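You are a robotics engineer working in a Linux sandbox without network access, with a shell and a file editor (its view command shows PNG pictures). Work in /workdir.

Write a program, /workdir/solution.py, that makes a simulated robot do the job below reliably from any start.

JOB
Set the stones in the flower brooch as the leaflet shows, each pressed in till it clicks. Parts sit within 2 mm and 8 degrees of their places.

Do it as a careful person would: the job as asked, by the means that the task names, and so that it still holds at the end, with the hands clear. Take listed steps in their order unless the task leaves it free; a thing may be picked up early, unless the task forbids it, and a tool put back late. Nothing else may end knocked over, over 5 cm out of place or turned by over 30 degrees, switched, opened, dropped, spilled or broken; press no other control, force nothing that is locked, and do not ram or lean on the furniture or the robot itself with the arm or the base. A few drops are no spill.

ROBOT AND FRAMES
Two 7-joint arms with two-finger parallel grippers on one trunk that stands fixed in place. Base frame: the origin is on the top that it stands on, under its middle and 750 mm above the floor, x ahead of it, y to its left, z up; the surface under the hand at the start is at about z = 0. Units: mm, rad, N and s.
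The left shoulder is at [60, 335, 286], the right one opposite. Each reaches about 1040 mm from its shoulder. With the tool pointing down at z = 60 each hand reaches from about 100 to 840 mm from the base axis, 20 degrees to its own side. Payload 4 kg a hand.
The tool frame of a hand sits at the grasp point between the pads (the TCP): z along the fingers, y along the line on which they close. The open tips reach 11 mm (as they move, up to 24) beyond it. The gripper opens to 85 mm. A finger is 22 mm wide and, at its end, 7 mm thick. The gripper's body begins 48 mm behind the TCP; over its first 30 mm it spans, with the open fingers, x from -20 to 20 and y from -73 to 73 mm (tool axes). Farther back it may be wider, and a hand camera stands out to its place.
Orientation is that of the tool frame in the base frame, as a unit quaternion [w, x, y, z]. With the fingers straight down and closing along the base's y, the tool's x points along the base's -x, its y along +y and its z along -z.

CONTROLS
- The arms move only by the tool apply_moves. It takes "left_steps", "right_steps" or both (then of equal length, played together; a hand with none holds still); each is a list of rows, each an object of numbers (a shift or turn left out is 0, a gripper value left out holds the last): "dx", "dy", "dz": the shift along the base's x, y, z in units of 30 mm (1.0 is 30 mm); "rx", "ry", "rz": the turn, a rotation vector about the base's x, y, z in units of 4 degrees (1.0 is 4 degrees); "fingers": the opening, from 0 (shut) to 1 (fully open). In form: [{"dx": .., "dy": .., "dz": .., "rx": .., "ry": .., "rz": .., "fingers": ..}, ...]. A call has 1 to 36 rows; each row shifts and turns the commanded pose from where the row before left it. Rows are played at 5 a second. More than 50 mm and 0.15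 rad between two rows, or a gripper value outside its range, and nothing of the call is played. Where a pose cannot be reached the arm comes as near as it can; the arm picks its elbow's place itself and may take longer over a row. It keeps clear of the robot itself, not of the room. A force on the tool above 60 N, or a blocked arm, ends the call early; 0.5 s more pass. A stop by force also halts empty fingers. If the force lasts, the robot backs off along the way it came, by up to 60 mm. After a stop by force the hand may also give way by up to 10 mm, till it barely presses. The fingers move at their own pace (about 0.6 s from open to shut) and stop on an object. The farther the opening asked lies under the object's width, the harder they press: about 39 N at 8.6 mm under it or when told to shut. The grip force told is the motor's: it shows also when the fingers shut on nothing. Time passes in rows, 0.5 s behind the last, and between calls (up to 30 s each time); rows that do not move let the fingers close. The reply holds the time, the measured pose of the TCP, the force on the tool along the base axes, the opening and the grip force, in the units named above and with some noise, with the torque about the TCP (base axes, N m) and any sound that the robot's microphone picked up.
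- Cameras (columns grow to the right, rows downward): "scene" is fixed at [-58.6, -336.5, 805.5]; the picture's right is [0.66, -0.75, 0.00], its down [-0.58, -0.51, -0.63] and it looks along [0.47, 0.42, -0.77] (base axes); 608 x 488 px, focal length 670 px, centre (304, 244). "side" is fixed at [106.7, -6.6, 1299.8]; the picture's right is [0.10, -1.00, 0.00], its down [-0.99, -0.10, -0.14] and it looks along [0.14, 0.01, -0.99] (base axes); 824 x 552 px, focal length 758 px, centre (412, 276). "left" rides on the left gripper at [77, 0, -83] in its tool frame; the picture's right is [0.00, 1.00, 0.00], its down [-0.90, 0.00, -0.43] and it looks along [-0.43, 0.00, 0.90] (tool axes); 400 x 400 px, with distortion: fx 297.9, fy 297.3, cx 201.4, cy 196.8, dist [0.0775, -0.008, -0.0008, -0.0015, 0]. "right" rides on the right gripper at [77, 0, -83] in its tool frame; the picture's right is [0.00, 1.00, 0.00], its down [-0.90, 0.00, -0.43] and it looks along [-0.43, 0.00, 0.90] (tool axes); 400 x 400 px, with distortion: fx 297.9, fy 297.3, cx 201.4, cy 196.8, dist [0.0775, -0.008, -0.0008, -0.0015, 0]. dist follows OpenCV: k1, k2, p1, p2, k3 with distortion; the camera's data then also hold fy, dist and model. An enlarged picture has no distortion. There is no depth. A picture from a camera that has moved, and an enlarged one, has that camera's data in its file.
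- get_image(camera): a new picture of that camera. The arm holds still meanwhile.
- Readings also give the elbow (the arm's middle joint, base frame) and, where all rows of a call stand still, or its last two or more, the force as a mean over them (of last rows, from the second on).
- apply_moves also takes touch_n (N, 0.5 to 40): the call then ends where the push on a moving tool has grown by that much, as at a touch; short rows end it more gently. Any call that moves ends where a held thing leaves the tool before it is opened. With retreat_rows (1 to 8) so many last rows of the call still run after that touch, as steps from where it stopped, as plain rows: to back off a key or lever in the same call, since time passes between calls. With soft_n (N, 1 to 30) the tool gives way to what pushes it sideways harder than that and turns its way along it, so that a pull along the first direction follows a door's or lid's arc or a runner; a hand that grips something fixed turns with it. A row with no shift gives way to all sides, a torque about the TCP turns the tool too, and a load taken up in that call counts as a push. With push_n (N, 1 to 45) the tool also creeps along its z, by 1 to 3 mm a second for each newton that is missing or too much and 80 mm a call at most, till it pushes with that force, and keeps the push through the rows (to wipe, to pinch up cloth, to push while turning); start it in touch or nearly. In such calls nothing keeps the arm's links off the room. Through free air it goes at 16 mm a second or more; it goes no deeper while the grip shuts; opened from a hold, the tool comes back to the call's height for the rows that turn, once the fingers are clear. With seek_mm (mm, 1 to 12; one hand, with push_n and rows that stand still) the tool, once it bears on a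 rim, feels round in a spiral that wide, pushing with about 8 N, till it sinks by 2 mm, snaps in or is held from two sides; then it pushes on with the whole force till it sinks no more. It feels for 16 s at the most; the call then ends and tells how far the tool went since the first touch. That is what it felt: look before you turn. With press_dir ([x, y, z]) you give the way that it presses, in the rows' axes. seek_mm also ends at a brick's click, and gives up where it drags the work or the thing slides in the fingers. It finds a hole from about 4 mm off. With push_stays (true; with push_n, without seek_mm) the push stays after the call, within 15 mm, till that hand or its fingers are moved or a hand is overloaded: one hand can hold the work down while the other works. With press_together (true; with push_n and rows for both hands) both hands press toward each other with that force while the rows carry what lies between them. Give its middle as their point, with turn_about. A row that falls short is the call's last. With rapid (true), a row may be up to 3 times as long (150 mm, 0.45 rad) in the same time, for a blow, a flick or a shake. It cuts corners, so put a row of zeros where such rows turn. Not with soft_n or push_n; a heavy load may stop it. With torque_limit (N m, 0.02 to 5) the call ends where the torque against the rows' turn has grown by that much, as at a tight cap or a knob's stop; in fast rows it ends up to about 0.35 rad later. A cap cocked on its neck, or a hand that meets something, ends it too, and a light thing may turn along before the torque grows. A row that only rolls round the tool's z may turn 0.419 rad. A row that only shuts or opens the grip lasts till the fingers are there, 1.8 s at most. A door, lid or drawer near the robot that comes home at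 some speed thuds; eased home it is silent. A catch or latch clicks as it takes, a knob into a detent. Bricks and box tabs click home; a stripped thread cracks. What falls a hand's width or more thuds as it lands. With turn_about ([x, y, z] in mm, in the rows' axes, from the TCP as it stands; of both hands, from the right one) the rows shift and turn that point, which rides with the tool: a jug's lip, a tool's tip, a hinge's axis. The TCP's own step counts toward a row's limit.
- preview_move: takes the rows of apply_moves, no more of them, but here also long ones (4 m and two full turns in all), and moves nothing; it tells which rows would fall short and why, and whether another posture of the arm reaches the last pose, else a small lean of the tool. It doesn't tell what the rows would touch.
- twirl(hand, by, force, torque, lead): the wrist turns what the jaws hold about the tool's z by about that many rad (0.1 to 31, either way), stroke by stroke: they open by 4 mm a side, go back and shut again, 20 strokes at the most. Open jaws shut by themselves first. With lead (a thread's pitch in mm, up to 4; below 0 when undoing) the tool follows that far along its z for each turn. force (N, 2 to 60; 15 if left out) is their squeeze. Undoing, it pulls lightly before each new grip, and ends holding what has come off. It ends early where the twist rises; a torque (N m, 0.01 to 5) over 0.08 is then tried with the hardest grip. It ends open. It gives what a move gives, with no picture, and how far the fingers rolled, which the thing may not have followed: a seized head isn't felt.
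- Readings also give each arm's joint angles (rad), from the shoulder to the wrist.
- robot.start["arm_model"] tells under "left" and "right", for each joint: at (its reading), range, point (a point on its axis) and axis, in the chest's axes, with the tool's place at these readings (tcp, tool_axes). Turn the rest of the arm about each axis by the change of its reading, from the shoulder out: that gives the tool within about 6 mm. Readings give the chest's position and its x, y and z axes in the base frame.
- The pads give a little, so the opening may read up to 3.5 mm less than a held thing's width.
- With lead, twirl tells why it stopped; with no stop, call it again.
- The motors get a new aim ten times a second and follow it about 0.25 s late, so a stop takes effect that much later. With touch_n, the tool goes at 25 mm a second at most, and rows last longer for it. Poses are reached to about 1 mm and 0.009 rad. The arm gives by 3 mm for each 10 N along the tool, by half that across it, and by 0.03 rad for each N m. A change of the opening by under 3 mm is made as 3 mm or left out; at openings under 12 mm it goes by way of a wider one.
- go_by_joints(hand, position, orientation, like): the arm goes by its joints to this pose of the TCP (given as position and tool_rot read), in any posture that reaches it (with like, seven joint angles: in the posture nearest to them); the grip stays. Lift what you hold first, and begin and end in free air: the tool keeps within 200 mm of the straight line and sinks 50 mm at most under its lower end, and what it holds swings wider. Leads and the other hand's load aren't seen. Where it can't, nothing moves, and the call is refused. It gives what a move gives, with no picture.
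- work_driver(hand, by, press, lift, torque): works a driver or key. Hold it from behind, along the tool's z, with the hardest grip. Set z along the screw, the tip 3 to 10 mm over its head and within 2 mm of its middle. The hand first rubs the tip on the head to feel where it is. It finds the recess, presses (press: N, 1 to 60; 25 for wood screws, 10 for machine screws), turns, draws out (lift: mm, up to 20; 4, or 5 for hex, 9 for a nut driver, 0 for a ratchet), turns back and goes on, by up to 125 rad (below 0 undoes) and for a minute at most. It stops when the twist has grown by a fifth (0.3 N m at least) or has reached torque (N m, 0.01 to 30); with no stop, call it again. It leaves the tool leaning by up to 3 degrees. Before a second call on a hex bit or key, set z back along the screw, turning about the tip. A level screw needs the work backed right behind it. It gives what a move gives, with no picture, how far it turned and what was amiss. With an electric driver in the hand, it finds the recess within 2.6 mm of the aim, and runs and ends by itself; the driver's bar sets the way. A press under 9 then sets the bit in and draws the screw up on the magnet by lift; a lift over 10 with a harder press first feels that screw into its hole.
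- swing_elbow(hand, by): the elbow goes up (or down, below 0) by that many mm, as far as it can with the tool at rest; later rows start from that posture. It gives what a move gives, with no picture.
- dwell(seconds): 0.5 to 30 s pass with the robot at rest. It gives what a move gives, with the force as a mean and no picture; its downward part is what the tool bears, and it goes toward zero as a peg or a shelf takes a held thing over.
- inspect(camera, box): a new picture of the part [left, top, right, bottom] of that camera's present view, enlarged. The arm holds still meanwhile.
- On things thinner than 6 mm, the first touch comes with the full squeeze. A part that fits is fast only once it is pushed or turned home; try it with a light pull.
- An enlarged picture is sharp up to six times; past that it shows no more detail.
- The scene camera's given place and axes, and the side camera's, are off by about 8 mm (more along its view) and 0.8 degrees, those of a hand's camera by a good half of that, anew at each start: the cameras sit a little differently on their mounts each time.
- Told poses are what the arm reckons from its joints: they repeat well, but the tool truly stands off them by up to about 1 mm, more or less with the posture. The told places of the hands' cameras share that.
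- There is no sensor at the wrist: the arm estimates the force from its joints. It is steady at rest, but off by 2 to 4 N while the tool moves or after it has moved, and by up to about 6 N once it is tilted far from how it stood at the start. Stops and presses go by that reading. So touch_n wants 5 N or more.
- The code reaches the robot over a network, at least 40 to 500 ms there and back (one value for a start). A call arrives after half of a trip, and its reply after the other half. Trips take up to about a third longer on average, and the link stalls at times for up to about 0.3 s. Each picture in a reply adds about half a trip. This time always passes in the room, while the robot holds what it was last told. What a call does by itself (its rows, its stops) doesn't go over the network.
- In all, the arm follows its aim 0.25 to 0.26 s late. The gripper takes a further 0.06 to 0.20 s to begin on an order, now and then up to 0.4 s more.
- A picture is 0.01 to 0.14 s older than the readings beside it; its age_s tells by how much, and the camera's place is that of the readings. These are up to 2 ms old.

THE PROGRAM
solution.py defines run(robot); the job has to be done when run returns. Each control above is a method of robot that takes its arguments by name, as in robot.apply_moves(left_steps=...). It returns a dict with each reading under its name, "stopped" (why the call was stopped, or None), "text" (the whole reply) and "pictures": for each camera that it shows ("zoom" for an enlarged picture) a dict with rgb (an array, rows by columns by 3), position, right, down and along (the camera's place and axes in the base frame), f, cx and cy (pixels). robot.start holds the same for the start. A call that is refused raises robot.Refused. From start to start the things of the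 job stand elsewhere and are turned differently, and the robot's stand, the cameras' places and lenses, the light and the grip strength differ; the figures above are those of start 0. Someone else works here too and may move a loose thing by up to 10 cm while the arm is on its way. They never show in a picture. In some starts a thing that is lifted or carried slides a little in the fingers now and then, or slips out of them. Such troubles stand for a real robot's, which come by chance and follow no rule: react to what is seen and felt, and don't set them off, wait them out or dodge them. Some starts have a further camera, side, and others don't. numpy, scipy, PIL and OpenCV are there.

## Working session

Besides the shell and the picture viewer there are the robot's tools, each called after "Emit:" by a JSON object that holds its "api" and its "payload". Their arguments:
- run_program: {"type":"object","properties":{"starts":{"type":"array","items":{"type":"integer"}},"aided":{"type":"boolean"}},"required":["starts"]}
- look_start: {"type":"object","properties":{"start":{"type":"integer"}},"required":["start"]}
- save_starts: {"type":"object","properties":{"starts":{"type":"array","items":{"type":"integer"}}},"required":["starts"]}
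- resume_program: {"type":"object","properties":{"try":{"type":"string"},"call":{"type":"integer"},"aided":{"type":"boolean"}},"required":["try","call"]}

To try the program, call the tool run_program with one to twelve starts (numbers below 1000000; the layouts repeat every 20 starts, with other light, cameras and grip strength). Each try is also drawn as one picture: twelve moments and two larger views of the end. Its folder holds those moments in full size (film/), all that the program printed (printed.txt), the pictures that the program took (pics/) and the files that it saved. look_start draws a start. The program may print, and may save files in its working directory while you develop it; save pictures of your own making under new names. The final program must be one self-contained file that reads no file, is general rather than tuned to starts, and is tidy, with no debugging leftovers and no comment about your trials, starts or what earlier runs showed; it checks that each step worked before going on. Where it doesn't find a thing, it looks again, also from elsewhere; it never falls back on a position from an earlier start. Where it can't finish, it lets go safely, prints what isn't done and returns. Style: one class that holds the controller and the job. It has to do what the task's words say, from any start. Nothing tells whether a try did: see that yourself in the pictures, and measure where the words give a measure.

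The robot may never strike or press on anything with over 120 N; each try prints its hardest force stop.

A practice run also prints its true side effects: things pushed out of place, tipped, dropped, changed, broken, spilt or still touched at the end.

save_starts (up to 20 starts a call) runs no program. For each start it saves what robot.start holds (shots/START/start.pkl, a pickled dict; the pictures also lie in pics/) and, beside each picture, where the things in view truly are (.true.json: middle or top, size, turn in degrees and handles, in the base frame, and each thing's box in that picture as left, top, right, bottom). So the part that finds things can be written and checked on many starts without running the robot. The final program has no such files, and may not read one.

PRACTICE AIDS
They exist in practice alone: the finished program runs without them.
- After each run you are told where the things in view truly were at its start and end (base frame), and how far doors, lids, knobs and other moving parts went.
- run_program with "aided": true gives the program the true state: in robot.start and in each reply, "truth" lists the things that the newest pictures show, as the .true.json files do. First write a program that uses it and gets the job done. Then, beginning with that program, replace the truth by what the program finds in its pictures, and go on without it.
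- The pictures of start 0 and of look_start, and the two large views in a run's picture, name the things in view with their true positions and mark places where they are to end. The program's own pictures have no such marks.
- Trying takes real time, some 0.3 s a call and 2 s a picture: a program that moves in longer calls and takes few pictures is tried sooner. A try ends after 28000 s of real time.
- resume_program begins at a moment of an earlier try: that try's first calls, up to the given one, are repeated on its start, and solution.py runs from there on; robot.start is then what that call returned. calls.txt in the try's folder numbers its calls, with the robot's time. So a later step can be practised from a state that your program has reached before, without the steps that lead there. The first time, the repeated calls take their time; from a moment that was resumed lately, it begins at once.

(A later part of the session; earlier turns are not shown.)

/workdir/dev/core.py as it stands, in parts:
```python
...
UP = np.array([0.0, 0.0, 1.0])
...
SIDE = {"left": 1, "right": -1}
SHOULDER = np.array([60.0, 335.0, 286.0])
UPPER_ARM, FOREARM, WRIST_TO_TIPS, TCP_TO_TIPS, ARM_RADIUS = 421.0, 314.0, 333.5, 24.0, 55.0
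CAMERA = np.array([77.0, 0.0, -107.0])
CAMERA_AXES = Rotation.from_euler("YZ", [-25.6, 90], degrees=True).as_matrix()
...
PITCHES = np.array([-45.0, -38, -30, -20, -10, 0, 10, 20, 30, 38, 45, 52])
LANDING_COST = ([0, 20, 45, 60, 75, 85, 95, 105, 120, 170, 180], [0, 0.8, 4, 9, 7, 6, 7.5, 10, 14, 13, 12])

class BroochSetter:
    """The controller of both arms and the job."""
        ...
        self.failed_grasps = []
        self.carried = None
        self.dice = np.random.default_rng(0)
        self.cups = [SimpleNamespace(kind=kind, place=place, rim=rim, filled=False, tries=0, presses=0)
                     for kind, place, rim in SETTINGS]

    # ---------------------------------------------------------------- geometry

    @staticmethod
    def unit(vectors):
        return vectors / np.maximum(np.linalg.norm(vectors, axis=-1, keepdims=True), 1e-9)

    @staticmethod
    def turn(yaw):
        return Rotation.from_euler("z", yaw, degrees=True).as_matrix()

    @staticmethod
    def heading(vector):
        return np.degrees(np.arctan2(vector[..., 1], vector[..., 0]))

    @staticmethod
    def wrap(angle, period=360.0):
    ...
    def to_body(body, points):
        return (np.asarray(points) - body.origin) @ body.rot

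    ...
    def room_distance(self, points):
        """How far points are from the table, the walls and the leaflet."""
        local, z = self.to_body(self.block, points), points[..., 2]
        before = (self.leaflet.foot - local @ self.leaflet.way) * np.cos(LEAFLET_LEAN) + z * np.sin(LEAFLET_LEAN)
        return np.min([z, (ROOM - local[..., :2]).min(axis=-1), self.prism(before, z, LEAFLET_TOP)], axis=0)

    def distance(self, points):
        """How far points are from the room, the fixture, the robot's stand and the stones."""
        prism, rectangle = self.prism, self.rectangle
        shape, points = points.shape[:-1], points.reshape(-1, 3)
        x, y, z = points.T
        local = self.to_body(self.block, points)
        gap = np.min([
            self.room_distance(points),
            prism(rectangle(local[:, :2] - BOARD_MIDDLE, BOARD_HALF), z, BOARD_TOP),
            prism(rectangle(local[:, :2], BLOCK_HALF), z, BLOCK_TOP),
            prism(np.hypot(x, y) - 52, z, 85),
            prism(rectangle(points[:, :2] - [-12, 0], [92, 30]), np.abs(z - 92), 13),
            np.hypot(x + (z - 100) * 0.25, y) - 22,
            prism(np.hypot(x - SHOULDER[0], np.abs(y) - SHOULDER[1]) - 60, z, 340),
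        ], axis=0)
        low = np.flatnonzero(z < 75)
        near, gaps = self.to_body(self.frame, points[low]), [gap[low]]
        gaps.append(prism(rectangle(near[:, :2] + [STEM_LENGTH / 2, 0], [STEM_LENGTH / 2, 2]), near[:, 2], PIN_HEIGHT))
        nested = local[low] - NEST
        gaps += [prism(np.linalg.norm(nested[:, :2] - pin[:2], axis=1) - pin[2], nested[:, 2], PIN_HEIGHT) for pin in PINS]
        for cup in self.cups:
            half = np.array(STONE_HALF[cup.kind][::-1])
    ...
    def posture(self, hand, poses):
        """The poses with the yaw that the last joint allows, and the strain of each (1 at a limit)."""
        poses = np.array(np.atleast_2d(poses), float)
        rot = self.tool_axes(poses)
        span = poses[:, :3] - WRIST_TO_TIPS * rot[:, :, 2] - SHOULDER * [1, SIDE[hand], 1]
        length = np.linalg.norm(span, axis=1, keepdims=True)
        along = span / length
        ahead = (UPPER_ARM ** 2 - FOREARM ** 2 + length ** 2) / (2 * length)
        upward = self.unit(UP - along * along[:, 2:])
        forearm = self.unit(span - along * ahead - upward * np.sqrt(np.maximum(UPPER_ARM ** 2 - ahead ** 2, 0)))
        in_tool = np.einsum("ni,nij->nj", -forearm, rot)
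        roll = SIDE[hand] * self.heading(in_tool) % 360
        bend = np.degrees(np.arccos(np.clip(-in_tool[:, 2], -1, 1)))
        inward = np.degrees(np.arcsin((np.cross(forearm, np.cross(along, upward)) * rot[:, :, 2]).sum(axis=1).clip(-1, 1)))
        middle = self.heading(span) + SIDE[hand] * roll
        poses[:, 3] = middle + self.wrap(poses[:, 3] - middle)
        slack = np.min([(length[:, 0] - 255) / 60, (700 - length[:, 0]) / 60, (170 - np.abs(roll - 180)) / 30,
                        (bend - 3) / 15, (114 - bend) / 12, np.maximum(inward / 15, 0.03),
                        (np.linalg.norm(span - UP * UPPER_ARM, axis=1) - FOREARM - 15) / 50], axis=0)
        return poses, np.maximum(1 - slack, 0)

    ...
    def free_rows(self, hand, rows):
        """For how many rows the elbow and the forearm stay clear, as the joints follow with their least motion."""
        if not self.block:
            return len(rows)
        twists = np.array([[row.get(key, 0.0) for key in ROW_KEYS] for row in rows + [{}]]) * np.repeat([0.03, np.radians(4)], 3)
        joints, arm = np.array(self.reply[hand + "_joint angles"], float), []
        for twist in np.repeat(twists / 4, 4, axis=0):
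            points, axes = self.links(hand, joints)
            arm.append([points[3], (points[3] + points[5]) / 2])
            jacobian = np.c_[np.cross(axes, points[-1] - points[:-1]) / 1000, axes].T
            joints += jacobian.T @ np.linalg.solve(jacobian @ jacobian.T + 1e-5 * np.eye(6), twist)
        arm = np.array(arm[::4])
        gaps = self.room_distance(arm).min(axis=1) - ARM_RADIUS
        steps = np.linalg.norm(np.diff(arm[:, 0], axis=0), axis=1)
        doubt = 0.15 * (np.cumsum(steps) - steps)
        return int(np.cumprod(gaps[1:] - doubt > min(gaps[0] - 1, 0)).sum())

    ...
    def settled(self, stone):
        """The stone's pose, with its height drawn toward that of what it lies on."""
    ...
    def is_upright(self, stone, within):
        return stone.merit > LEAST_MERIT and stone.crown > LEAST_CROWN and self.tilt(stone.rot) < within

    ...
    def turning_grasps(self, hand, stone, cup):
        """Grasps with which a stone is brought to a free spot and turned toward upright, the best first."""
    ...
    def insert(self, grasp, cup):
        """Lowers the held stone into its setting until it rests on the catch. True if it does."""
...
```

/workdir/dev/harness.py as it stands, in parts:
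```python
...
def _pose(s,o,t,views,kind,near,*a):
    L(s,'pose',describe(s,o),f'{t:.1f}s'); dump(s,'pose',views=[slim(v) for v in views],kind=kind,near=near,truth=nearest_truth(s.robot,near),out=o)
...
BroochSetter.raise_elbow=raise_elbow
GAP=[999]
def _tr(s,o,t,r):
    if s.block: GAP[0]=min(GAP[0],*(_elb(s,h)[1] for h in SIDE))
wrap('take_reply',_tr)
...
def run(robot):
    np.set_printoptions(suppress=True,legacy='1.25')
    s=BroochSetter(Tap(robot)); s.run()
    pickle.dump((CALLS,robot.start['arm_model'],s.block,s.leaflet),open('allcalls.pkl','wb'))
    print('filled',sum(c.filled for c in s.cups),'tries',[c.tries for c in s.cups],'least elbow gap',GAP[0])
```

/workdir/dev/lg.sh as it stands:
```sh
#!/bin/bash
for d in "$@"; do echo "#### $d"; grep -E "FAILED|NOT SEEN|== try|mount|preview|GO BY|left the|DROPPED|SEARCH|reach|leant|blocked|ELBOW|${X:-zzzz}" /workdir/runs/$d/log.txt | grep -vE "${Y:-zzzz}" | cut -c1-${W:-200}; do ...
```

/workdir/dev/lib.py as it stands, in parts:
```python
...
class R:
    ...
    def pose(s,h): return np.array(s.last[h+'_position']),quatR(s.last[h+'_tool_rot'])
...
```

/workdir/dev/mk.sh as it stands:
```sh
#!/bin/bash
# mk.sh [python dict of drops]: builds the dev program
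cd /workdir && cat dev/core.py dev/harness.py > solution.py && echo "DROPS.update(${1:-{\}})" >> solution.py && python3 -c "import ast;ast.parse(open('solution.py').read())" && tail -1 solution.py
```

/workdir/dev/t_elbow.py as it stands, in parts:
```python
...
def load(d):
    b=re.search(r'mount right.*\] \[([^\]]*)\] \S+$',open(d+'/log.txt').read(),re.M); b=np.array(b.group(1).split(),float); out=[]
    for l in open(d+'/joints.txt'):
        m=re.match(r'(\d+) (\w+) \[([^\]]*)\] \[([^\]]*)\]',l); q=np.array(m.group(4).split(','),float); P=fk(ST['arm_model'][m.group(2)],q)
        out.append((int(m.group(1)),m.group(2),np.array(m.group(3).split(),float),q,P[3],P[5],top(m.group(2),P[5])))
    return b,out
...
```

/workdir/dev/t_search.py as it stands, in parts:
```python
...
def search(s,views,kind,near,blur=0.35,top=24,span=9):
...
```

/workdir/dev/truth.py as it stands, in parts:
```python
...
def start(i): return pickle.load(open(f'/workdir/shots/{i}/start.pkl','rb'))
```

```bash
cd /workdir/dev; python - <<'E'
s=open('core.py').read()
def rep(a,b):
    global s
    assert s.count(a)==1,a
    s=s.replace(a,b)
rep('''    def distance(self, points):''','''    @staticmethod
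    def mast_distance(points):
        """How far points are from the robot's mast, which leans back between the arms."""
        return np.hypot(points[..., 0] + (points[..., 2] - 100) * 0.25, points[..., 1]) - 22

    def distance(self, points):''')
rep('''            np.hypot(x + (z - 100) * 0.25, y) - 22,
''','''            self.mast_distance(points),
''')
rep('''        span = poses[:, :3] - WRIST_TO_TIPS * rot[:, :, 2] - SHOULDER * [1, SIDE[hand], 1]
''','''        shoulder = SHOULDER * [1, SIDE[hand], 1]
        span = poses[:, :3] - WRIST_TO_TIPS * rot[:, :, 2] - shoulder
''')
rep('''        forearm = self.unit(span - along * ahead - upward * np.sqrt(np.maximum(UPPER_ARM ** 2 - ahead ** 2, 0)))
''','''        upper_arm = along * ahead + upward * np.sqrt(np.maximum(UPPER_ARM ** 2 - ahead ** 2, 0))
        forearm = self.unit(span - upper_arm)
''')
rep('''                        (np.linalg.norm(span - UP * UPPER_ARM, axis=1) - FOREARM - 15) / 50], axis=0)
''','''                        (np.linalg.norm(span - UP * UPPER_ARM, axis=1) - FOREARM - 15) / 50,
                        (self.mast_distance(shoulder + upper_arm) - ARM_RADIUS - 2 * MAST_MARGIN) / 60], axis=0)
''')
rep('''        gaps = self.room_distance(arm).min(axis=1) - ARM_RADIUS
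''','''        gaps = np.minimum(self.room_distance(arm), self.mast_distance(arm) - MAST_MARGIN).min(axis=1) - ARM_RADIUS
''')
rep('''CAMERA = np.array([77.0''','''MAST_MARGIN = 40.0
CAMERA = np.array([77.0''')
open('core.py','w').write(s)
h=open('harness.py').read()
h=h.replace("GAP=[999]","GAP=[999,999]").replace("    if s.block: GAP[0]=","    GAP[1]=min(GAP[1],*(round(float(s.mast_distance(np.array(s.reply[h+'_elbow'])))) for h in SIDE))\n    if s.block: GAP[0]=").replace("'least elbow gap',GAP[0]","'least elbow gap, mast',GAP")
open('harness.py','w').write(h)
E
cat > t_plan.py <<'E'
import sys,glob,pickle,importlib,numpy as np,itertools
from types import SimpleNamespace
from multiprocessing import Pool
st=pickle.load(open(sorted(glob.glob('/workdir/shots/*/start.pkl'))[0],'rb'))
def one(f):
    d=pickle.load(open(f,'rb')); o=d['out']; out=[]
    for m in ('core_v24','core'):
        C=importlib.import_module(m); s=C.BroochSetter(SimpleNamespace(start=st))
        s.block,s.frame,s.hand=d['block'],d['frame'],d['hand']
        for c,x in zip(s.cups,d['filled']): c.filled=x
        cup=next((c for c in s.cups if not c.filled and c.kind==o.kind),None)
        if cup is None or s.is_upright(o,8) or o.merit<17: return None
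        o=s.settled(o)
        g=[g for h in C.SIDE for g in itertools.islice(s.turning_grasps(h,o,cup),3)]
        g.sort(key=lambda g:g.cost)
        out.append((round(g[0].cost,1),g[0].hand,g[0].pose.round().tolist(),g[0].put.round().tolist(),round(float(s.posture(g[0].hand,g[0].put)[1][0]),2)) if g else None)
    return f[14:],out
if __name__=='__main__':
    fs=sorted(glob.glob('/workdir/runs/02[2-4]*/d*_pose.pkl'))
    with Pool(4) as p: R=[r for r in p.map(one,fs) if r]
    print(len(fs),len(R),'none',[sum(r[1][k] is None for r in R) for k in (0,1)])
    D=[r for r in R if r[1][0]!=r[1][1]]
    print('differ',len(D),'cost rise',sorted(round(r[1][1][0]-r[1][0][0],1) for r in D if r[1][0] and r[1][1]))
    for r in D[:8]: print(r)
E
nproc; time python t_plan.py 2>&1 | sed 's/np.float64//g' | cut -c1-330
```

```text
2
154 23 none [0, 0]
differ 21 cost rise [(0.0), (0.0), (0.0), (0.0), (0.0), (0.0), (0.0), (0.0), (0.0), (0.0), (0.0), (0.0), (0.1), (0.1), (0.1), (0.1), (0.1), (0.1), (0.1), (0.1), (0.2)]
('023_start335/d0231_pose.pkl', [((11.0), 'right', [414.0, 227.0, 11.0, -183.0, 52.0], [300.0, 156.0, 20.0, -210.0, -45.0], 0.0), ((11.1), 'right', [414.0, 227.0, 11.0, -183.0, 52.0], [300.0, 156.0, 20.0, -225.0, -45.0], 0.0)])
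('023_start342/d0135_pose.pkl', [((12.0), 'right', [461.0, 116.0, 10.0, -193.0, 52.0], [300.0, 124.0, 20.0, -195.0, -45.0], 0.0), ((12.0), 'right', [461.0, 116.0, 10.0, -193.0, 52.0], [300.0, 89.0, 20.0, -210.0, -45.0], 0.0)])
('023_start342/d0170_pose.pkl', [((10.9), 'right', [239.0, -157.0, 21.0, -210.0, -45.0], [260.0, 154.0, 21.0, -195.0, 52.0], 0.13), ((11.0), 'right', [239.0, -157.0, 20.0, -210.0, -45.0], [340.0, 54.0, 21.0, -240.0, 52.0], 0.28)])
('023_start342/d0188_pose.pkl', [((2.7), 'left', [266.0, -158.0, 17.0, 181.0, -20.0], [340.0, -156.0, 21.0, 195.0, 52.0], 0.03), ((2.8), 'left', [266.0, -158.0, 17.0, 181.0, -20.0], [340.0, -226.0, 21.0, 60.0, 52.0], 0.17)])
('023_start355/d0223_pose.pkl', [((11.0), 'right', [415.0, 225.0, 9.0, -183.0, 52.0], [300.0, 154.0, 20.0, -210.0, -45.0], 0.0), ((11.1), 'right', [415.0, 225.0, 9.0, -183.0, 52.0], [300.0, 154.0, 20.0, -225.0, -45.0], 0.0)])
('023_start355/d0243_pose.pkl', [((3.6), 'right', [263.0, -155.0, 19.0, -165.0, -30.0], [340.0, 154.0, 21.0, -195.0, 52.0], 0.04), ((3.6), 'right', [263.0, -155.0, 19.0, -165.0, -30.0], [340.0, 89.0, 21.0, -225.0, 52.0], 0.14)])
('024_start355/d0223_pose.pkl', [((11.0), 'right', [415.0, 225.0, 10.0, -183.0, 52.0], [300.0, 154.0, 20.0, -210.0, -45.0], 0.0), ((11.1), 'right', [415.0, 225.0, 9.0, -183.0, 52.0], [300.0, 154.0, 20.0, -225.0, -45.0], 0.0)])
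('024_start355/d0242_pose.pkl', [((3.3), 'right', [262.0, -156.0, 19.0, -165.0, -30.0], [340.0, 154.0, 21.0, -195.0, 52.0], 0.04), ((3.3), 'right', [262.0, -156.0, 19.0, -165.0, -30.0], [340.0, 89.0, 21.0, -225.0, 52.0], 0.14)])
real	0m48.434s
user	1m20.386s
sys	0m1.145s
```

```bash
cd /workdir/dev; ./mk.sh
```

```text
DROPS.update({})
```

Emit:
{"api": "run_program", "payload": {"starts": [422,442,435,455,434,429,421,430], "aided": true}}

```text
start 422: the program ran to its end; ended at 587 s after 351 calls; force stops 0; side effects: none; picture: runs/038_start422/film.png
truly, at the start (base frame, mm): petal stone middle [458.0, 116.0, 6.0], turned 106.0 degrees; petal stone middle [198.0, 84.0, 18.0], turned 103.0 degrees; petal stone middle [395.0, -125.0, 18.0], turned -165.0 degrees; petal stone middle [391.0, 88.0, 18.0], turned 131.0 degrees; petal stone middle [318.0, 121.0, 18.0], turned -20.0 degrees; petal stone middle [392.0, 247.0, 6.0], turned -112.0 degrees; centre stone middle [302.0, 82.0, 18.0], turned 123.0 degrees; leaf stone middle [212.0, -209.0, 18.0], turned -54.0 degrees; brooch leaflet middle [576.0, -8.0, 133.0], turned -90.0 degrees; brooch frame middle [286.0, -50.0, 33.0], turned -90.0 degrees; brooch work board middle [300.0, -50.0, 17.0], turned -90.0 degrees; bead hank middle [593.0, 405.0, 17.0], turned 4.0 degrees; sample bead tub middle [590.0, 450.0, 23.0], turned -86.0 degrees; bead hank middle [587.0, 495.0, 17.0], turned 4.0 degrees
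truly, at the end (base frame, mm): petal stone middle [306.0, -79.0, 37.0], turned -179.0 degrees; petal stone middle [305.0, -21.0, 37.0], turned 90.0 degrees; petal stone middle [331.0, -35.0, 37.0], turned -179.0 degrees; petal stone middle [281.0, -64.0, 37.0], turned 120.0 degrees; petal stone middle [280.0, -35.0, 37.0], turned 31.0 degrees; petal stone middle [331.0, -64.0, 37.0], turned -89.0 degrees; centre stone middle [306.0, -50.0, 40.0], turned 121.0 degrees; leaf stone middle [248.0, -71.0, 37.0], turned -89.0 degrees; bead hank middle [593.0, 405.0, 17.0], turned 4.0 degrees; sample bead tub middle [590.0, 450.0, 23.0], turned -86.0 degrees; bead hank middle [587.0, 495.0, 17.0], turned 4.0 degrees
filled 8 tries [0, 0, 0, 0, 0, 0, 0, 0] least elbow gap, mast [64, 127]

start 442: the program ran to its end; ended at 799 s after 431 calls; force stops 0; side effects: none; picture: runs/038_start442/film.png
truly, at the start (base frame, mm): petal stone middle [458.0, 117.0, 6.0], turned 106.0 degrees; petal stone middle [198.0, 84.0, 18.0], turned 103.0 degrees; petal stone middle [395.0, -125.0, 18.0], turned -165.0 degrees; petal stone middle [391.0, 88.0, 18.0], turned 131.0 degrees; petal stone middle [318.0, 121.0, 18.0], turned -20.0 degrees; petal stone middle [392.0, 247.0, 6.0], turned -112.0 degrees; centre stone middle [302.0, 82.0, 18.0], turned 123.0 degrees; leaf stone middle [212.0, -209.0, 18.0], turned -54.0 degrees; brooch leaflet middle [576.0, -7.0, 133.0], turned -90.0 degrees; bead hank middle [593.0, 405.0, 17.0], turned 4.0 degrees; brooch frame middle [286.0, -50.0, 33.0], turned -90.0 degrees; brooch work board middle [300.0, -50.0, 17.0], turned -90.0 degrees; sample bead tub middle [590.0, 450.0, 23.0], turned -86.0 degrees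; bead hank middle [587.0, 495.0, 17.0], turned 4.0 degrees
truly, at the end (base frame, mm): petal stone middle [304.0, -80.0, 37.0], turned -31.0 degrees; petal stone middle [305.0, -22.0, 37.0], turned 119.0 degrees; petal stone middle [330.0, -37.0, 37.0], turned 179.0 degrees; petal stone middle [279.0, -65.0, 37.0], turned 120.0 degrees; petal stone middle [280.0, -36.0, 37.0], turned 29.0 degrees; petal stone middle [330.0, -66.0, 37.0], turned -91.0 degrees; centre stone middle [305.0, -51.0, 40.0], turned 119.0 degrees; leaf stone middle [246.0, -71.0, 37.0], turned -91.0 degrees; bead hank middle [593.0, 405.0, 17.0], turned 4.0 degrees; sample bead tub middle [590.0, 450.0, 23.0], turned -86.0 degrees; bead hank middle [587.0, 495.0, 17.0], turned 4.0 degrees
filled 8 tries [0, 0, 2, 0, 0, 0, 0, 0] least elbow gap, mast [117, 129]

start 435: the program ran to its end; ended at 607 s after 378 calls; force stops 0; side effects: none; picture: runs/038_start435/film.png
truly, at the start (base frame, mm): petal stone middle [323.0, 174.0, 18.0], turned -21.0 degrees; petal stone middle [261.0, 134.0, 18.0], turned -82.0 degrees; petal stone middle [394.0, -219.0, 18.0], turned -78.0 degrees; petal stone middle [290.0, -172.0, 18.0], turned -37.0 degrees; petal stone middle [392.0, -29.0, 18.0], turned 28.0 degrees; petal stone middle [407.0, 227.0, 6.0], turned 42.0 degrees; centre stone middle [280.0, 27.0, 18.0], turned 106.0 degrees; leaf stone middle [204.0, -196.0, 18.0], turned 86.0 degrees; brooch leaflet middle [552.0, -99.0, 133.0], turned -89.0 degrees; brooch frame middle [286.0, -50.0, 33.0], turned -90.0 degrees; brooch work board middle [300.0, -50.0, 17.0], turned -90.0 degrees; bead hank middle [593.0, 405.0, 17.0], turned 4.0 degrees; spare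 tape roll middle [600.0, -570.0, 24.0], turned 90.0 degrees; sample bead tub middle [590.0, 450.0, 23.0], turned -86.0 degrees
truly, at the end (base frame, mm): petal stone middle [280.0, -35.0, 37.0], turned -18.0 degrees; petal stone middle [280.0, -64.0, 37.0], turned -88.0 degrees; petal stone middle [330.0, -35.0, 37.0], turned -60.0 degrees; petal stone middle [305.0, -20.0, 37.0], turned -30.0 degrees; petal stone middle [305.0, -78.0, 37.0], turned -29.0 degrees; petal stone middle [330.0, -64.0, 37.0], turned -85.0 degrees; centre stone middle [305.0, -49.0, 40.0], turned 90.0 degrees; leaf stone middle [247.0, -71.0, 37.0], turned 90.0 degrees; bead hank middle [593.0, 405.0, 17.0], turned 4.0 degrees; sample bead tub middle [590.0, 450.0, 23.0], turned -86.0 degrees; bead hank middle [587.0, 495.0, 17.0], turned 4.0 degrees; brooch leaflet middle [552.0, -99.0, 133.0], turned -89.0 degrees
filled 8 tries [1, 0, 0, 0, 0, 2, 0, 0] least elbow gap, mast [27, 126]

start 455: the program ran to its end; ended at 665 s after 377 calls; force stops 0; side effects: none; picture: runs/038_start455/film.png
truly, at the start (base frame, mm): petal stone middle [323.0, 174.0, 18.0], turned -21.0 degrees; petal stone middle [261.0, 134.0, 18.0], turned -82.0 degrees; petal stone middle [394.0, -219.0, 18.0], turned -78.0 degrees; petal stone middle [290.0, -172.0, 18.0], turned -37.0 degrees; petal stone middle [392.0, -29.0, 18.0], turned 28.0 degrees; petal stone middle [407.0, 227.0, 6.0], turned 42.0 degrees; centre stone middle [280.0, 27.0, 18.0], turned 106.0 degrees; leaf stone middle [204.0, -196.0, 18.0], turned 86.0 degrees; brooch leaflet middle [552.0, -99.0, 133.0], turned -89.0 degrees; brooch frame middle [286.0, -50.0, 33.0], turned -90.0 degrees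; brooch work board middle [300.0, -50.0, 17.0], turned -90.0 degrees; bead hank middle [593.0, 405.0, 17.0], turned 4.0 degrees
truly, at the end (base frame, mm): petal stone middle [308.0, -80.0, 37.0], turned 0.0 degrees; petal stone middle [333.0, -65.0, 37.0], turned -108.0 degrees; petal stone middle [283.0, -36.0, 37.0], turned -91.0 degrees; petal stone middle [308.0, -22.0, 37.0], turned -30.0 degrees; petal stone middle [333.0, -36.0, 37.0], turned 30.0 degrees; petal stone middle [283.0, -65.0, 37.0], turned -121.0 degrees; centre stone middle [308.0, -51.0, 40.0], turned 81.0 degrees; leaf stone middle [250.0, -71.0, 37.0], turned 90.0 degrees; bead hank middle [593.0, 405.0, 17.0], turned 4.0 degrees; sample bead tub middle [590.0, 450.0, 23.0], turned -86.0 degrees; bead hank middle [587.0, 495.0, 17.0], turned 4.0 degrees; brooch leaflet middle [552.0, -99.0, 133.0], turned -89.0 degrees
Mishap: stopped in row 5 (right hand): the held thing left the tool; the commanded pose is now the measured one
filled 8 tries [0, 0, 0, 0, 1, 0, 0, 0] least elbow gap, mast [19, 129]

start 434: the program ran to its end; ended at 606 s after 381 calls; force stops 0; side effects: none; picture: runs/038_start434/film.png
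truly, at the start (base frame, mm): petal stone middle [421.0, -6.0, 18.0], turned 94.0 degrees; petal stone middle [240.0, -230.0, 6.0], turned 98.0 degrees; petal stone middle [382.0, -29.0, 18.0], turned 125.0 degrees; petal stone middle [303.0, -60.0, 18.0], turned -49.0 degrees; petal stone middle [400.0, 79.0, 18.0], turned 11.0 degrees; petal stone middle [195.0, 117.0, 18.0], turned -157.0 degrees; centre stone middle [280.0, 242.0, 18.0], turned -110.0 degrees; leaf stone middle [196.0, -77.0, 18.0], turned 25.0 degrees; brooch leaflet middle [555.0, 116.0, 133.0], turned -87.0 degrees; brooch frame middle [286.0, 50.0, 33.0], turned -90.0 degrees; brooch work board middle [300.0, 50.0, 17.0], turned -90.0 degrees; bead hank middle [593.0, 505.0, 17.0], turned 4.0 degrees; sample bead tub middle [590.0, 550.0, 23.0], turned -86.0 degrees; bead hank middle [587.0, 595.0, 17.0], turned 4.0 degrees
truly, at the end (base frame, mm): petal stone middle [308.0, 21.0, 37.0], turned 90.0 degrees; petal stone middle [333.0, 36.0, 37.0], turned 119.0 degrees; petal stone middle [282.0, 65.0, 37.0], turned 120.0 degrees; petal stone middle [308.0, 79.0, 37.0], turned -30.0 degrees; petal stone middle [333.0, 65.0, 37.0], turned 30.0 degrees; petal stone middle [283.0, 36.0, 37.0], turned -150.0 degrees; centre stone middle [308.0, 50.0, 40.0], turned -120.0 degrees; leaf stone middle [250.0, 29.0, 37.0], turned 90.0 degrees; spare tape roll middle [600.0, -470.0, 24.0], turned 90.0 degrees; brooch leaflet middle [555.0, 116.0, 133.0], turned -87.0 degrees; bead hank middle [593.0, 505.0, 17.0], turned 4.0 degrees; pink t-shirt middle [275.0, -488.0, 26.0], its own corners (two of the hem, then the upper outer ends) [[220.0, -511.0, 6.0], [246.0, -464.0, 2.0], [284.0, -521.0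, 1.0], [274.0, -342.0, 7.0]], the middle of its top edge [315.0, -450.0, 2.0], 20% lying open
Mishap: stopped in row 6 (right hand): the held thing left the tool; the commanded pose is now the measured one
filled 8 tries [0, 0, 0, 0, 0, 2, 0, 0] least elbow gap, mast [114, 128]

start 429: the program ran to its end; ended at 746 s after 426 calls; force stops 0; side effects: none; picture: runs/038_start429/film.png
truly, at the start (base frame, mm): petal stone middle [453.0, 105.0, 6.0], turned -105.0 degrees; petal stone middle [272.0, -24.0, 18.0], turned -26.0 degrees; petal stone middle [344.0, -172.0, 18.0], turned 178.0 degrees; petal stone middle [457.0, 140.0, 7.0], turned 37.0 degrees; petal stone middle [397.0, -10.0, 18.0], turned 36.0 degrees; petal stone middle [302.0, 283.0, 18.0], turned 2.0 degrees; centre stone middle [291.0, 166.0, 18.0], turned 12.0 degrees; leaf stone middle [213.0, -96.0, 18.0], turned -47.0 degrees; brooch leaflet middle [561.0, -34.0, 133.0], turned -90.0 degrees; bead hank middle [593.0, 505.0, 17.0], turned 4.0 degrees; brooch frame middle [286.0, 50.0, 33.0], turned -90.0 degrees; brooch work board middle [300.0, 50.0, 17.0], turned -90.0 degrees; sample bead tub middle [590.0, 550.0, 23.0], turned -86.0 degrees; bead hank middle [587.0, 595.0, 17.0], turned 4.0 degrees
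truly, at the end (base frame, mm): petal stone middle [282.0, 65.0, 37.0], turned -89.0 degrees; petal stone middle [307.0, 80.0, 37.0], turned 150.0 degrees; petal stone middle [308.0, 22.0, 37.0], turned -150.0 degrees; petal stone middle [283.0, 36.0, 37.0], turned 31.0 degrees; petal stone middle [333.0, 66.0, 37.0], turned 31.0 degrees; petal stone middle [333.0, 37.0, 37.0], turned 0.0 degrees; centre stone middle [308.0, 51.0, 40.0], turned 30.0 degrees; leaf stone middle [250.0, 30.0, 37.0], turned -90.0 degrees; spare tape roll middle [600.0, -470.0, 24.0], turned 90.0 degrees; bead hank middle [593.0, 505.0, 17.0], turned 4.0 degrees; pink t-shirt middle [275.0, -488.0, 26.0], its own corners (two of the hem, then the upper outer ends) [[220.0, -511.0, 6.0], [246.0, -464.0, 2.0], [284.0, -521.0, 1.0], [274.0, -342.0, 7.0]], the middle of its top edge [315.0, -450.0, 2.0], 20% lying open
filled 8 tries [0, 0, 2, 0, 0, 0, 0, 0] least elbow gap, mast [131, 124]

start 421: the program ran to its end; ended at 545 s after 350 calls; force stops 0; side effects: none; picture: runs/038_start421/film.png
truly, at the start (base frame, mm): petal stone middle [409.0, 207.0, 18.0], turned 76.0 degrees; petal stone middle [268.0, 124.0, 18.0], turned -70.0 degrees; petal stone middle [324.0, -170.0, 18.0], turned -21.0 degrees; petal stone middle [409.0, 21.0, 18.0], turned 137.0 degrees; petal stone middle [445.0, 30.0, 6.0], turned -92.0 degrees; petal stone middle [270.0, 324.0, 6.0], turned -43.0 degrees; centre stone middle [356.0, 132.0, 18.0], turned -75.0 degrees; leaf stone middle [241.0, -108.0, 18.0], turned 94.0 degrees; brooch leaflet middle [577.0, 16.0, 133.0], turned -89.0 degrees; brooch frame middle [286.0, 50.0, 33.0], turned -90.0 degrees; brooch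 work board middle [300.0, 50.0, 17.0], turned -90.0 degrees; bead hank middle [593.0, 505.0, 17.0], turned 4.0 degrees; sample bead tub middle [590.0, 550.0, 23.0], turned -86.0 degrees; bead hank middle [587.0, 595.0, 17.0], turned 4.0 degrees
truly, at the end (base frame, mm): petal stone middle [282.0, 65.0, 37.0], turned 90.0 degrees; petal stone middle [307.0, 80.0, 37.0], turned -59.0 degrees; petal stone middle [308.0, 22.0, 37.0], turned -30.0 degrees; petal stone middle [283.0, 36.0, 37.0], turned 121.0 degrees; petal stone middle [333.0, 65.0, 37.0], turned -60.0 degrees; petal stone middle [333.0, 36.0, 37.0], turned -60.0 degrees; centre stone middle [308.0, 51.0, 40.0], turned -90.0 degrees; leaf stone middle [250.0, 29.0, 37.0], turned 90.0 degrees; spare tape roll middle [600.0, -470.0, 24.0], turned 90.0 degrees; bead hank middle [593.0, 505.0, 17.0], turned 4.0 degrees; pink t-shirt middle [275.0, -488.0, 26.0], its own corners (two of the hem, then the upper outer ends) [[220.0, -511.0, 6.0], [245.0, -464.0, 2.0], [284.0, -522.0, 1.0], [273.0, -342.0, 7.0]], the middle of its top edge [314.0, -450.0, 2.0], 20% lying open
filled 8 tries [0, 0, 0, 0, 0, 0, 0, 0] least elbow gap, mast [116, 131]

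start 430: the program ran to its end; ended at 547 s after 308 calls; force stops 0; side effects: none; picture: runs/038_start430/film.png
truly, at the start (base frame, mm): petal stone middle [350.0, -23.0, 18.0], turned -22.0 degrees; petal stone middle [250.0, -65.0, 18.0], turned -90.0 degrees; petal stone middle [386.0, 116.0, 18.0], turned 155.0 degrees; petal stone middle [425.0, 153.0, 18.0], turned -28.0 degrees; petal stone middle [312.0, -55.0, 18.0], turned 177.0 degrees; petal stone middle [188.0, 217.0, 18.0], turned -131.0 degrees; centre stone middle [278.0, 245.0, 18.0], turned 61.0 degrees; leaf stone middle [172.0, -141.0, 18.0], turned -109.0 degrees; brooch leaflet middle [556.0, 80.0, 133.0], turned -89.0 degrees; brooch frame middle [286.0, 50.0, 33.0], turned -90.0 degrees; brooch work board middle [300.0, 50.0, 17.0], turned -90.0 degrees; bead hank middle [593.0, 505.0, 17.0], turned 4.0 degrees; sample bead tub middle [590.0, 550.0, 23.0], turned -86.0 degrees
truly, at the end (base frame, mm): petal stone middle [333.0, 65.0, 37.0], turned 61.0 degrees; petal stone middle [307.0, 80.0, 37.0], turned -90.0 degrees; petal stone middle [308.0, 22.0, 37.0], turned 69.0 degrees; petal stone middle [283.0, 36.0, 37.0], turned -29.0 degrees; petal stone middle [282.0, 65.0, 37.0], turned -180.0 degrees; petal stone middle [333.0, 36.0, 37.0], turned -150.0 degrees; centre stone middle [308.0, 51.0, 40.0], turned 60.0 degrees; leaf stone middle [250.0, 29.0, 37.0], turned -90.0 degrees; spare tape roll middle [600.0, -470.0, 24.0], turned 90.0 degrees; bead hank middle [593.0, 505.0, 17.0], turned 4.0 degrees; pink t-shirt middle [275.0, -488.0, 26.0], its own corners (two of the hem, then the upper outer ends) [[220.0, -511.0, 6.0], [245.0, -464.0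, 2.0], [284.0, -522.0, 1.0], [273.0, -342.0, 7.0]], the middle of its top edge [314.0, -450.0, 2.0], 20% lying open
filled 8 tries [0, 0, 0, 0, 0, 0, 0, 0] least elbow gap, mast [181, 131]
```

```bash
cd /workdir/dev; Y='mount|True filled|GO BY' W=215 ./lg.sh 038_start435 038_start455 038_start442 038_start429 | sed 's/np.float64//g; s/array//g'
```

```text
#### 038_start435
[77]   pick FAILED 28.6 0.0
[77] == try 0 pink False  t=110
[243]   pick FAILED 27.9 0.1
[243] == try 5 purple False  t=373
[247] EXAMINE FAILED purple [407. 226.   6.] 0.25
[247] == try 5 purple False  t=378
[261]      swing_elbow ['left hand out of reach, approached as far as the arm can: row 1']
[261] ELBOW UP left (([204.,  52., 567.]), 426) -> (([233.,  75., 573.]), 396) tool moved 0.3 0.004 grip 18.0 18.0 s 1.3 None
[263]      swing_elbow ['left hand out of reach, approached as far as the arm can: row 1']
[263] ELBOW UP left (([298., 406., 624.]), 78) -> (([271., 308., 649.]), 176) tool moved 0.9 0.004 grip 18.0 18.0 s 2.4 None
[267] == try 5 purple True  t=413
[285] == try 5 purple True  t=447
#### 038_start455
[205]      apply_moves ['stopped in row 5 (right hand): the held thing left the tool; the commanded pose is now the measured one']
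[205] MOVE FAILED right [ 259.1  131.8   37.4 -141.6    0. ] at [ 259.2  131.9   37.7 -141.6    0.7] [1.299, 0.738, 0.211, 1.649, -0.195, 0.766, -0.332]
[207]   pick FAILED 21.6 0.2
[207] == try 4 purple False  t=348
[224]      swing_elbow ['left hand out of reach, approached as far as the arm can: row 1']
[224] ELBOW UP left (([202.,  30., 544.]), 427) -> (([217.,  40., 548.]), 412) tool moved 0.7 0.004 grip 17.9 17.9 s 1.3 None
[226]      swing_elbow ['left hand out of reach, approached as far as the arm can: row 1']
[226] ELBOW UP left (([300., 386., 627.]), 100) -> (([282., 311., 643.]), 175) tool moved 0.8 0.003 grip 17.9 17.9 s 2.1 None
[231] == try 4 purple True  t=394
[249] == try 4 purple True  t=430
#### 038_start442
[146] == try 2 pink True  t=249
[148]      swing_elbow ['left hand out of reach, approached as far as the arm can: row 1']
[148] ELBOW UP left (([459., 300., 416.]), 170) -> (([394., 193., 502.]), 235) tool moved 0.3 0.0 grip 25.7 25.7 s 3.0 None
[164]      swing_elbow ['right hand out of reach, approached as far as the arm can: row 1']
[164] ELBOW UP right (([ 368., -330.,  573.]), 262) -> (([ 368., -330.,  573.]), 262) tool moved 0.3 0.0 grip 18.1 18.1 s 1.1 None
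[166]      swing_elbow ['right hand out of reach, approached as far as the arm can: row 1']
[166] ELBOW UP right (([ 84., -49., 598.]), 534) -> (([ 155., -111.,  633.]), 475) tool moved 1.2 0.003 grip 18.1 18.1 s 2.3 None
[170] == try 2 pink True  t=302
[174] EXAMINE FAILED pink [ 341. -157.   19.] -1.0
[174] == try 2 pink False  t=307
[194]      swing_elbow ['right hand out of reach, approached as far as the arm can: row 1']
[194] ELBOW UP right (([ 376., -312.,  563.]), 254) -> (([ 376., -312.,  563.]), 254) tool moved 0.1 0.0 grip 17.3 17.3 s 1.0 None
[196]      swing_elbow ['right hand out of reach, approached as far as the arm can: row 1']
[196] ELBOW UP right (([ 81., -42., 592.]), 527) -> (([ 165., -119.,  634.]), 465) tool moved 0.3 0.003 grip 17.3 17.3 s 2.7 None
[200] == try 2 pink True  t=366
[204] EXAMINE FAILED pink [ 341. -156.   19.] -1.0
[204] == try 2 pink False  t=371
[225]      swing_elbow ['right hand out of reach, approached as far as the arm can: row 1']
[225] ELBOW UP right (([ 382., -297.,  555.]), 248) -> (([ 382., -297.,  555.]), 248) tool moved 0.5 0.003 grip 18.1 18.1 s 1.1 None
[227]      swing_elbow ['right hand out of reach, approached as far as the arm can: row 1']
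[227] ELBOW UP right (([ 86., -32., 582.]), 517) -> (([ 164., -107.,  627.]), 466) tool moved 0.6 0.004 grip 18.1 18.1 s 2.4 None
[231] == try 2 pink True  t=433
[249] == try 2 pink True  t=470
#### 038_start429
[113] == try 1 pink True  t=180
[131] == try 1 pink True  t=213
[173]   pick FAILED 28.1 0.0
[173] == try 2 pink False  t=280
[177] EXAMINE FAILED pink [ 344. -173.   18.] 0.25
[177] == try 2 pink False  t=284
[257] == try 4 purple True  t=431
[273]      swing_elbow ['right hand out of reach, approached as far as the arm can: row 1']
[273] ELBOW UP right (([ 363., -266.,  570.]), 267) -> (([ 364., -266.,  570.]), 266) tool moved 0.4 0.0 grip 18.0 18.0 s 1.0 None
[275]      swing_elbow ['right hand out of reach, approached as far as the arm can: row 1']
[275] ELBOW UP right (([ 67., -19., 570.]), 515) -> (([146., -70., 605.]), 484) tool moved 1.2 0.006 grip 18.0 18.0 s 2.0 None
[279] == try 4 purple True  t=478
[294]      swing_elbow ['right hand out of reach, approached as far as the arm can: row 1']
[294] ELBOW UP right (([ 327., -300.,  610.]), 303) -> (([ 312., -257.,  615.]), 318) tool moved 0.4 0.0 grip 18.0 18.0 s 1.5 None
[296]      swing_elbow ['right hand out of reach, approached as far as the arm can: row 1']
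[296] ELBOW UP right (([ 87., -33., 583.]), 528) -> (([156., -77., 608.]), 474) tool moved 0.2 0.004 grip 18.0 18.0 s 2.0 None
[300] == try 4 purple True  t=519
```

```bash
cd /workdir/dev; sed -n '/^\[13[0-9]\] pose/,/^\[249\]/p' ../runs/038_start442/log.txt | grep -E "pose|plan|pick|survey|feel 6|== try" | sed 's/np.float64//g; s/array//g' | cut -c1-190 | head -40; python - <<'E'
import pickle,sys,numpy as np
sys.path.insert(0,'.')
from core import *
for r in ('038_start435','038_start455'):
    C,am,b,lf=pickle.load(open(f'../runs/{r}/allcalls.pkl','rb'))
    s=BroochSetter.__new__(BroochSetter); s.block,s.leaflet=b,lf
    for n,name,k,o in C:
        for h in SIDE:
            if h+'_elbow' in o and name=='apply_moves':
                e=np.array(o[h+'_elbow']); g=s.room_distance(e[None])[0]-55
                if g<60: print(r,n,h,e,round(g),o[h+'_position'],s.to_body(b,e).round())
E
```

```text
[135] pose pink mid [457.3 117.3   7.2] tilt 180 yaw 166 low 1.0 merit 40/0.00 | truth [[458.0, 117.0, 6.0], 106.0, 180] 3.2s
[136]   plan ('left', [461.1, 124.1, 8.6, 61.3, -45.0], 27.4, 'PUT', [339.2, -154.1, 21.4, 45.0, 52.0], 11.0) 1.6s
[142]   pick [ 2.16 -0.02 -9.11] 17.3 20.4
[144]      feel 6.0 left 3.6 off [ 0.39 -0.31  3.54] z 21.0 [0.3, -1.8, 2.5]
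[146] == try 2 pink True  t=249
[156] pose pink mid [ 328.4 -167.2   19.6] tilt 179 yaw -59 low 13.3 merit 41/0.00 | truth [[328.0, -166.0, 18.0], 90.0, 180] 3.4s
[157]   plan ('right', [324.4, -160.5, 20.8, -239.3, -45.0], 28.1, 'PUT', [340.3, -155.7, 21.8, -240.0, 52.0], 11.0) 1.9s
[163]   pick [ 2.68 -0.02 -8.74] 18.1 20.0
[168]      feel 6.0 left 3.9 off [-0.08  0.28  3.85] z 21.6 [1.8, -0.4, -0.1]
[170] == try 2 pink True  t=302
[174] == try 2 pink False  t=307
[179] survey ('right', 0) purple[392  88] amber[303  81] green[502  27] green[ 212 -209] purple[200  83] purple[391 247] green[499  13] pink[ 349 -170]
[186] pose pink mid [ 349.5 -170.5   19.4] tilt 179 yaw 168 low 13.1 merit 33/0.00 | truth [[349.0, -169.0, 18.0], 78.0, 180] 3.2s
[187]   plan ('right', [345.3, -164.0, 20.7, -236.8, -45.0], 27.4, 'PUT', [340.3, -155.7, 21.8, -240.0, 52.0], 11.1) 1.9s
[193]   pick [ 2.93 -0.02 -8.57] 17.3 19.4
[198]      feel 6.0 left 3.7 off [0.1  0.74 3.64] z 21.4 [1.4, -1.4, -1.6]
[200] == try 2 pink True  t=366
[204] == try 2 pink False  t=371
[209] survey ('right', 0) purple[392  88] amber[303  80] green[502  27] green[ 212 -210] purple[199  83] purple[391 247] green[499  13] pink[ 348 -169]
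[216] pose pink mid [ 348.6 -169.    19.6] tilt 179 yaw 165 low 13.3 merit 32/0.00 | truth [[348.0, -168.0, 18.0], 75.0, 180] 4.3s
[217]   plan ('right', [343.1, -163.5, 20.8, -225.1, -45.0], 28.0, 'PUT', [340.2, -190.7, 21.8, -255.0, 52.0], 10.8) 1.9s
[224]   pick [ 1.91  0.01 -8.56] 18.1 19.7
[229]      feel 6.0 left 3.7 off [0.52 0.53 3.6 ] z 21.4 [0.0, -1.9, -1.7]
[231] == try 2 pink True  t=433
[238] pose pink mid [ 342.6 -195.9   23.1] tilt 106 yaw 14 low 13.8 merit 62/0.66 | truth [[342.0, -195.0, 21.0], 23.0, 106] 3.8s
[239]   plan ('right', [341.8, -193.1, 19.5, -255.6, -30.0], 28.1, 'PUT', [340.2, -190.7, 21.8, -270.0, 52.0], 3.7) 3.2s
[245]   pick [-4.72  0.1  -1.54] 17.6 19.8
[247]      feel 6.0 left 3.6 off [0.17 0.02 3.61] z 21.4 [1.5, -2.1, 0.8]
[249] == try 2 pink True  t=470
038_start435 264 left [382.  442.  533.2] 42 [348.7, 141.0, 53.7] [ 93. 493. 533.]
038_start435 265 left [393.  441.  517.8] 43 [349.4, 140.8, 35.8] [104. 492. 518.]
038_start435 266 left [393.  441.  517.8] 43 [348.8, 139.9, 35.9] [104. 492. 518.]
038_start435 267 left [365.1 456.9 547. ] 27 [373.8, 184.7, 75.7] [ 76. 508. 547.]
038_start455 227 left [374.8 452.1 537. ] 34 [348.2, 171.8, 53.6] [ 87. 501. 536.]
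038_start455 228 left [375.1 451.1 537.9] 35 [348.1, 171.8, 53.6] [ 87. 500. 537.]
038_start455 229 left [385.1 455.  521.9] 31 [348.1, 171.9, 35.8] [ 97. 504. 521.]
038_start455 230 left [385.1 455.  521.9] 31 [348.1, 171.9, 35.8] [ 97. 504. 521.]
038_start455 231 left [359.2 466.9 549.1] 19 [373.3, 215.4, 75.8] [ 71. 516. 548.]
```

```bash
cd /workdir/dev; cat > t_turn.py <<'E'
import glob,re,collections,sys
for name,pat in (('old','/workdir/runs/02[0-6]*/log.txt'),('new','/workdir/runs/0[3-9][0-9]*/log.txt')):
    res=collections.defaultdict(list)
    for f in sorted(glob.glob(pat)):
        last=None;pend=None
        for l in open(f):
            m=re.match(r'\[\d+\] pose (\w+) mid .* tilt (\d+) yaw',l)
            if m:
                t=int(m[2])
                if pend and pend[0]==m[1]: res[pend[1]].append(f'{t}'+('@'+f.split('start')[1][:3] if t>170 else '')); pend=None
                last=(m[1],t)
            m=re.search(r"plan \('(\w+)', \[(.*?)\], .*'PUT', \[(.*?)\]",l)
            if m:
                a,b=eval(m[2]),eval(m[3]); cand=(last[0],(int(round(last[1]/30)*30),a[4],b[4]))
            if 'feel 6.0' in l and 'cand' in dir() and cand: pend=cand; cand=None
            if "'SET'" in l: cand=None
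    print(name)
    for k,v in sorted(res.items()): print('  ',k,' '.join(v))
E
python t_turn.py
```

```text
old
   (0, -30.0, -30.0) 0
   (0, 0.0, 0.0) 0 0 1 0 1 0 0 0
   (0, 10.0, 10.0) 0
   (0, 20.0, 20.0) 0
   (90, -30.0, 52.0) 0 0
   (90, -20.0, 52.0) 0 0 0 0 0 0
   (90, -10.0, 52.0) 0
   (90, 0.0, -45.0) 0
   (120, -30.0, 52.0) 0 0 0 0 0 0 0 0
   (150, -45.0, 52.0) 0
   (180, -45.0, 52.0) 179@322 179@329 179@335 179@335 179@335 108 104 179@342 110 105 179@362 179@369 107 179@402
   (180, -30.0, 52.0) 90
   (180, -10.0, 0.0) 179@329 179@369
   (180, 52.0, -45.0) 90 106 90 90 106 90 105 104 108
   (180, 52.0, -38.0) 90
new
   (90, -20.0, 52.0) 0
   (90, -10.0, 52.0) 0
   (120, -30.0, 52.0) 0 0 0 0 0 0
   (180, -45.0, 52.0) 105 105 108 179@442 179@442 179@442 106 108
   (180, -30.0, 52.0) 90
   (180, -10.0, 0.0) 179@429
   (180, 52.0, -45.0) 90 105
```

```bash
cd /workdir/dev; cp core.py core_v25.py; python - <<'E'
s=open('core.py').read()
a="LANDING_COST = ([0, 20, 45, 60, 75, 85, 95, 105, 120, 170, 180], [0, 0.8, 4, 9, 7, 6, 7.5, 10, 14, 13, 12])"
assert a in s
s=s.replace(a,"LANDING_COST = ([0, 20, 45, 60, 83, 90, 98, 105, 120, 170, 180], [0, 0.8, 4, 9, 8, 6, 7, 10, 14, 13, 12])")
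open('core.py','w').write(s)
E
sed -i "s#('new','/workdir/runs/0\[3-9\]\[0-9\]\*/log.txt')#('new','/workdir/runs/'+sys.argv[1]+'*/log.txt')#; s#(('old','/workdir/runs/02\[0-6\]\*/log.txt'),#(#; s#log.txt')):#log.txt'),):#" t_turn.py; sed -n 2p t_turn.py; ./mk.sh
```

```text
for name,pat in (('new','/workdir/runs/'+sys.argv[1]+'*/log.txt'),):
DROPS.update({})
```

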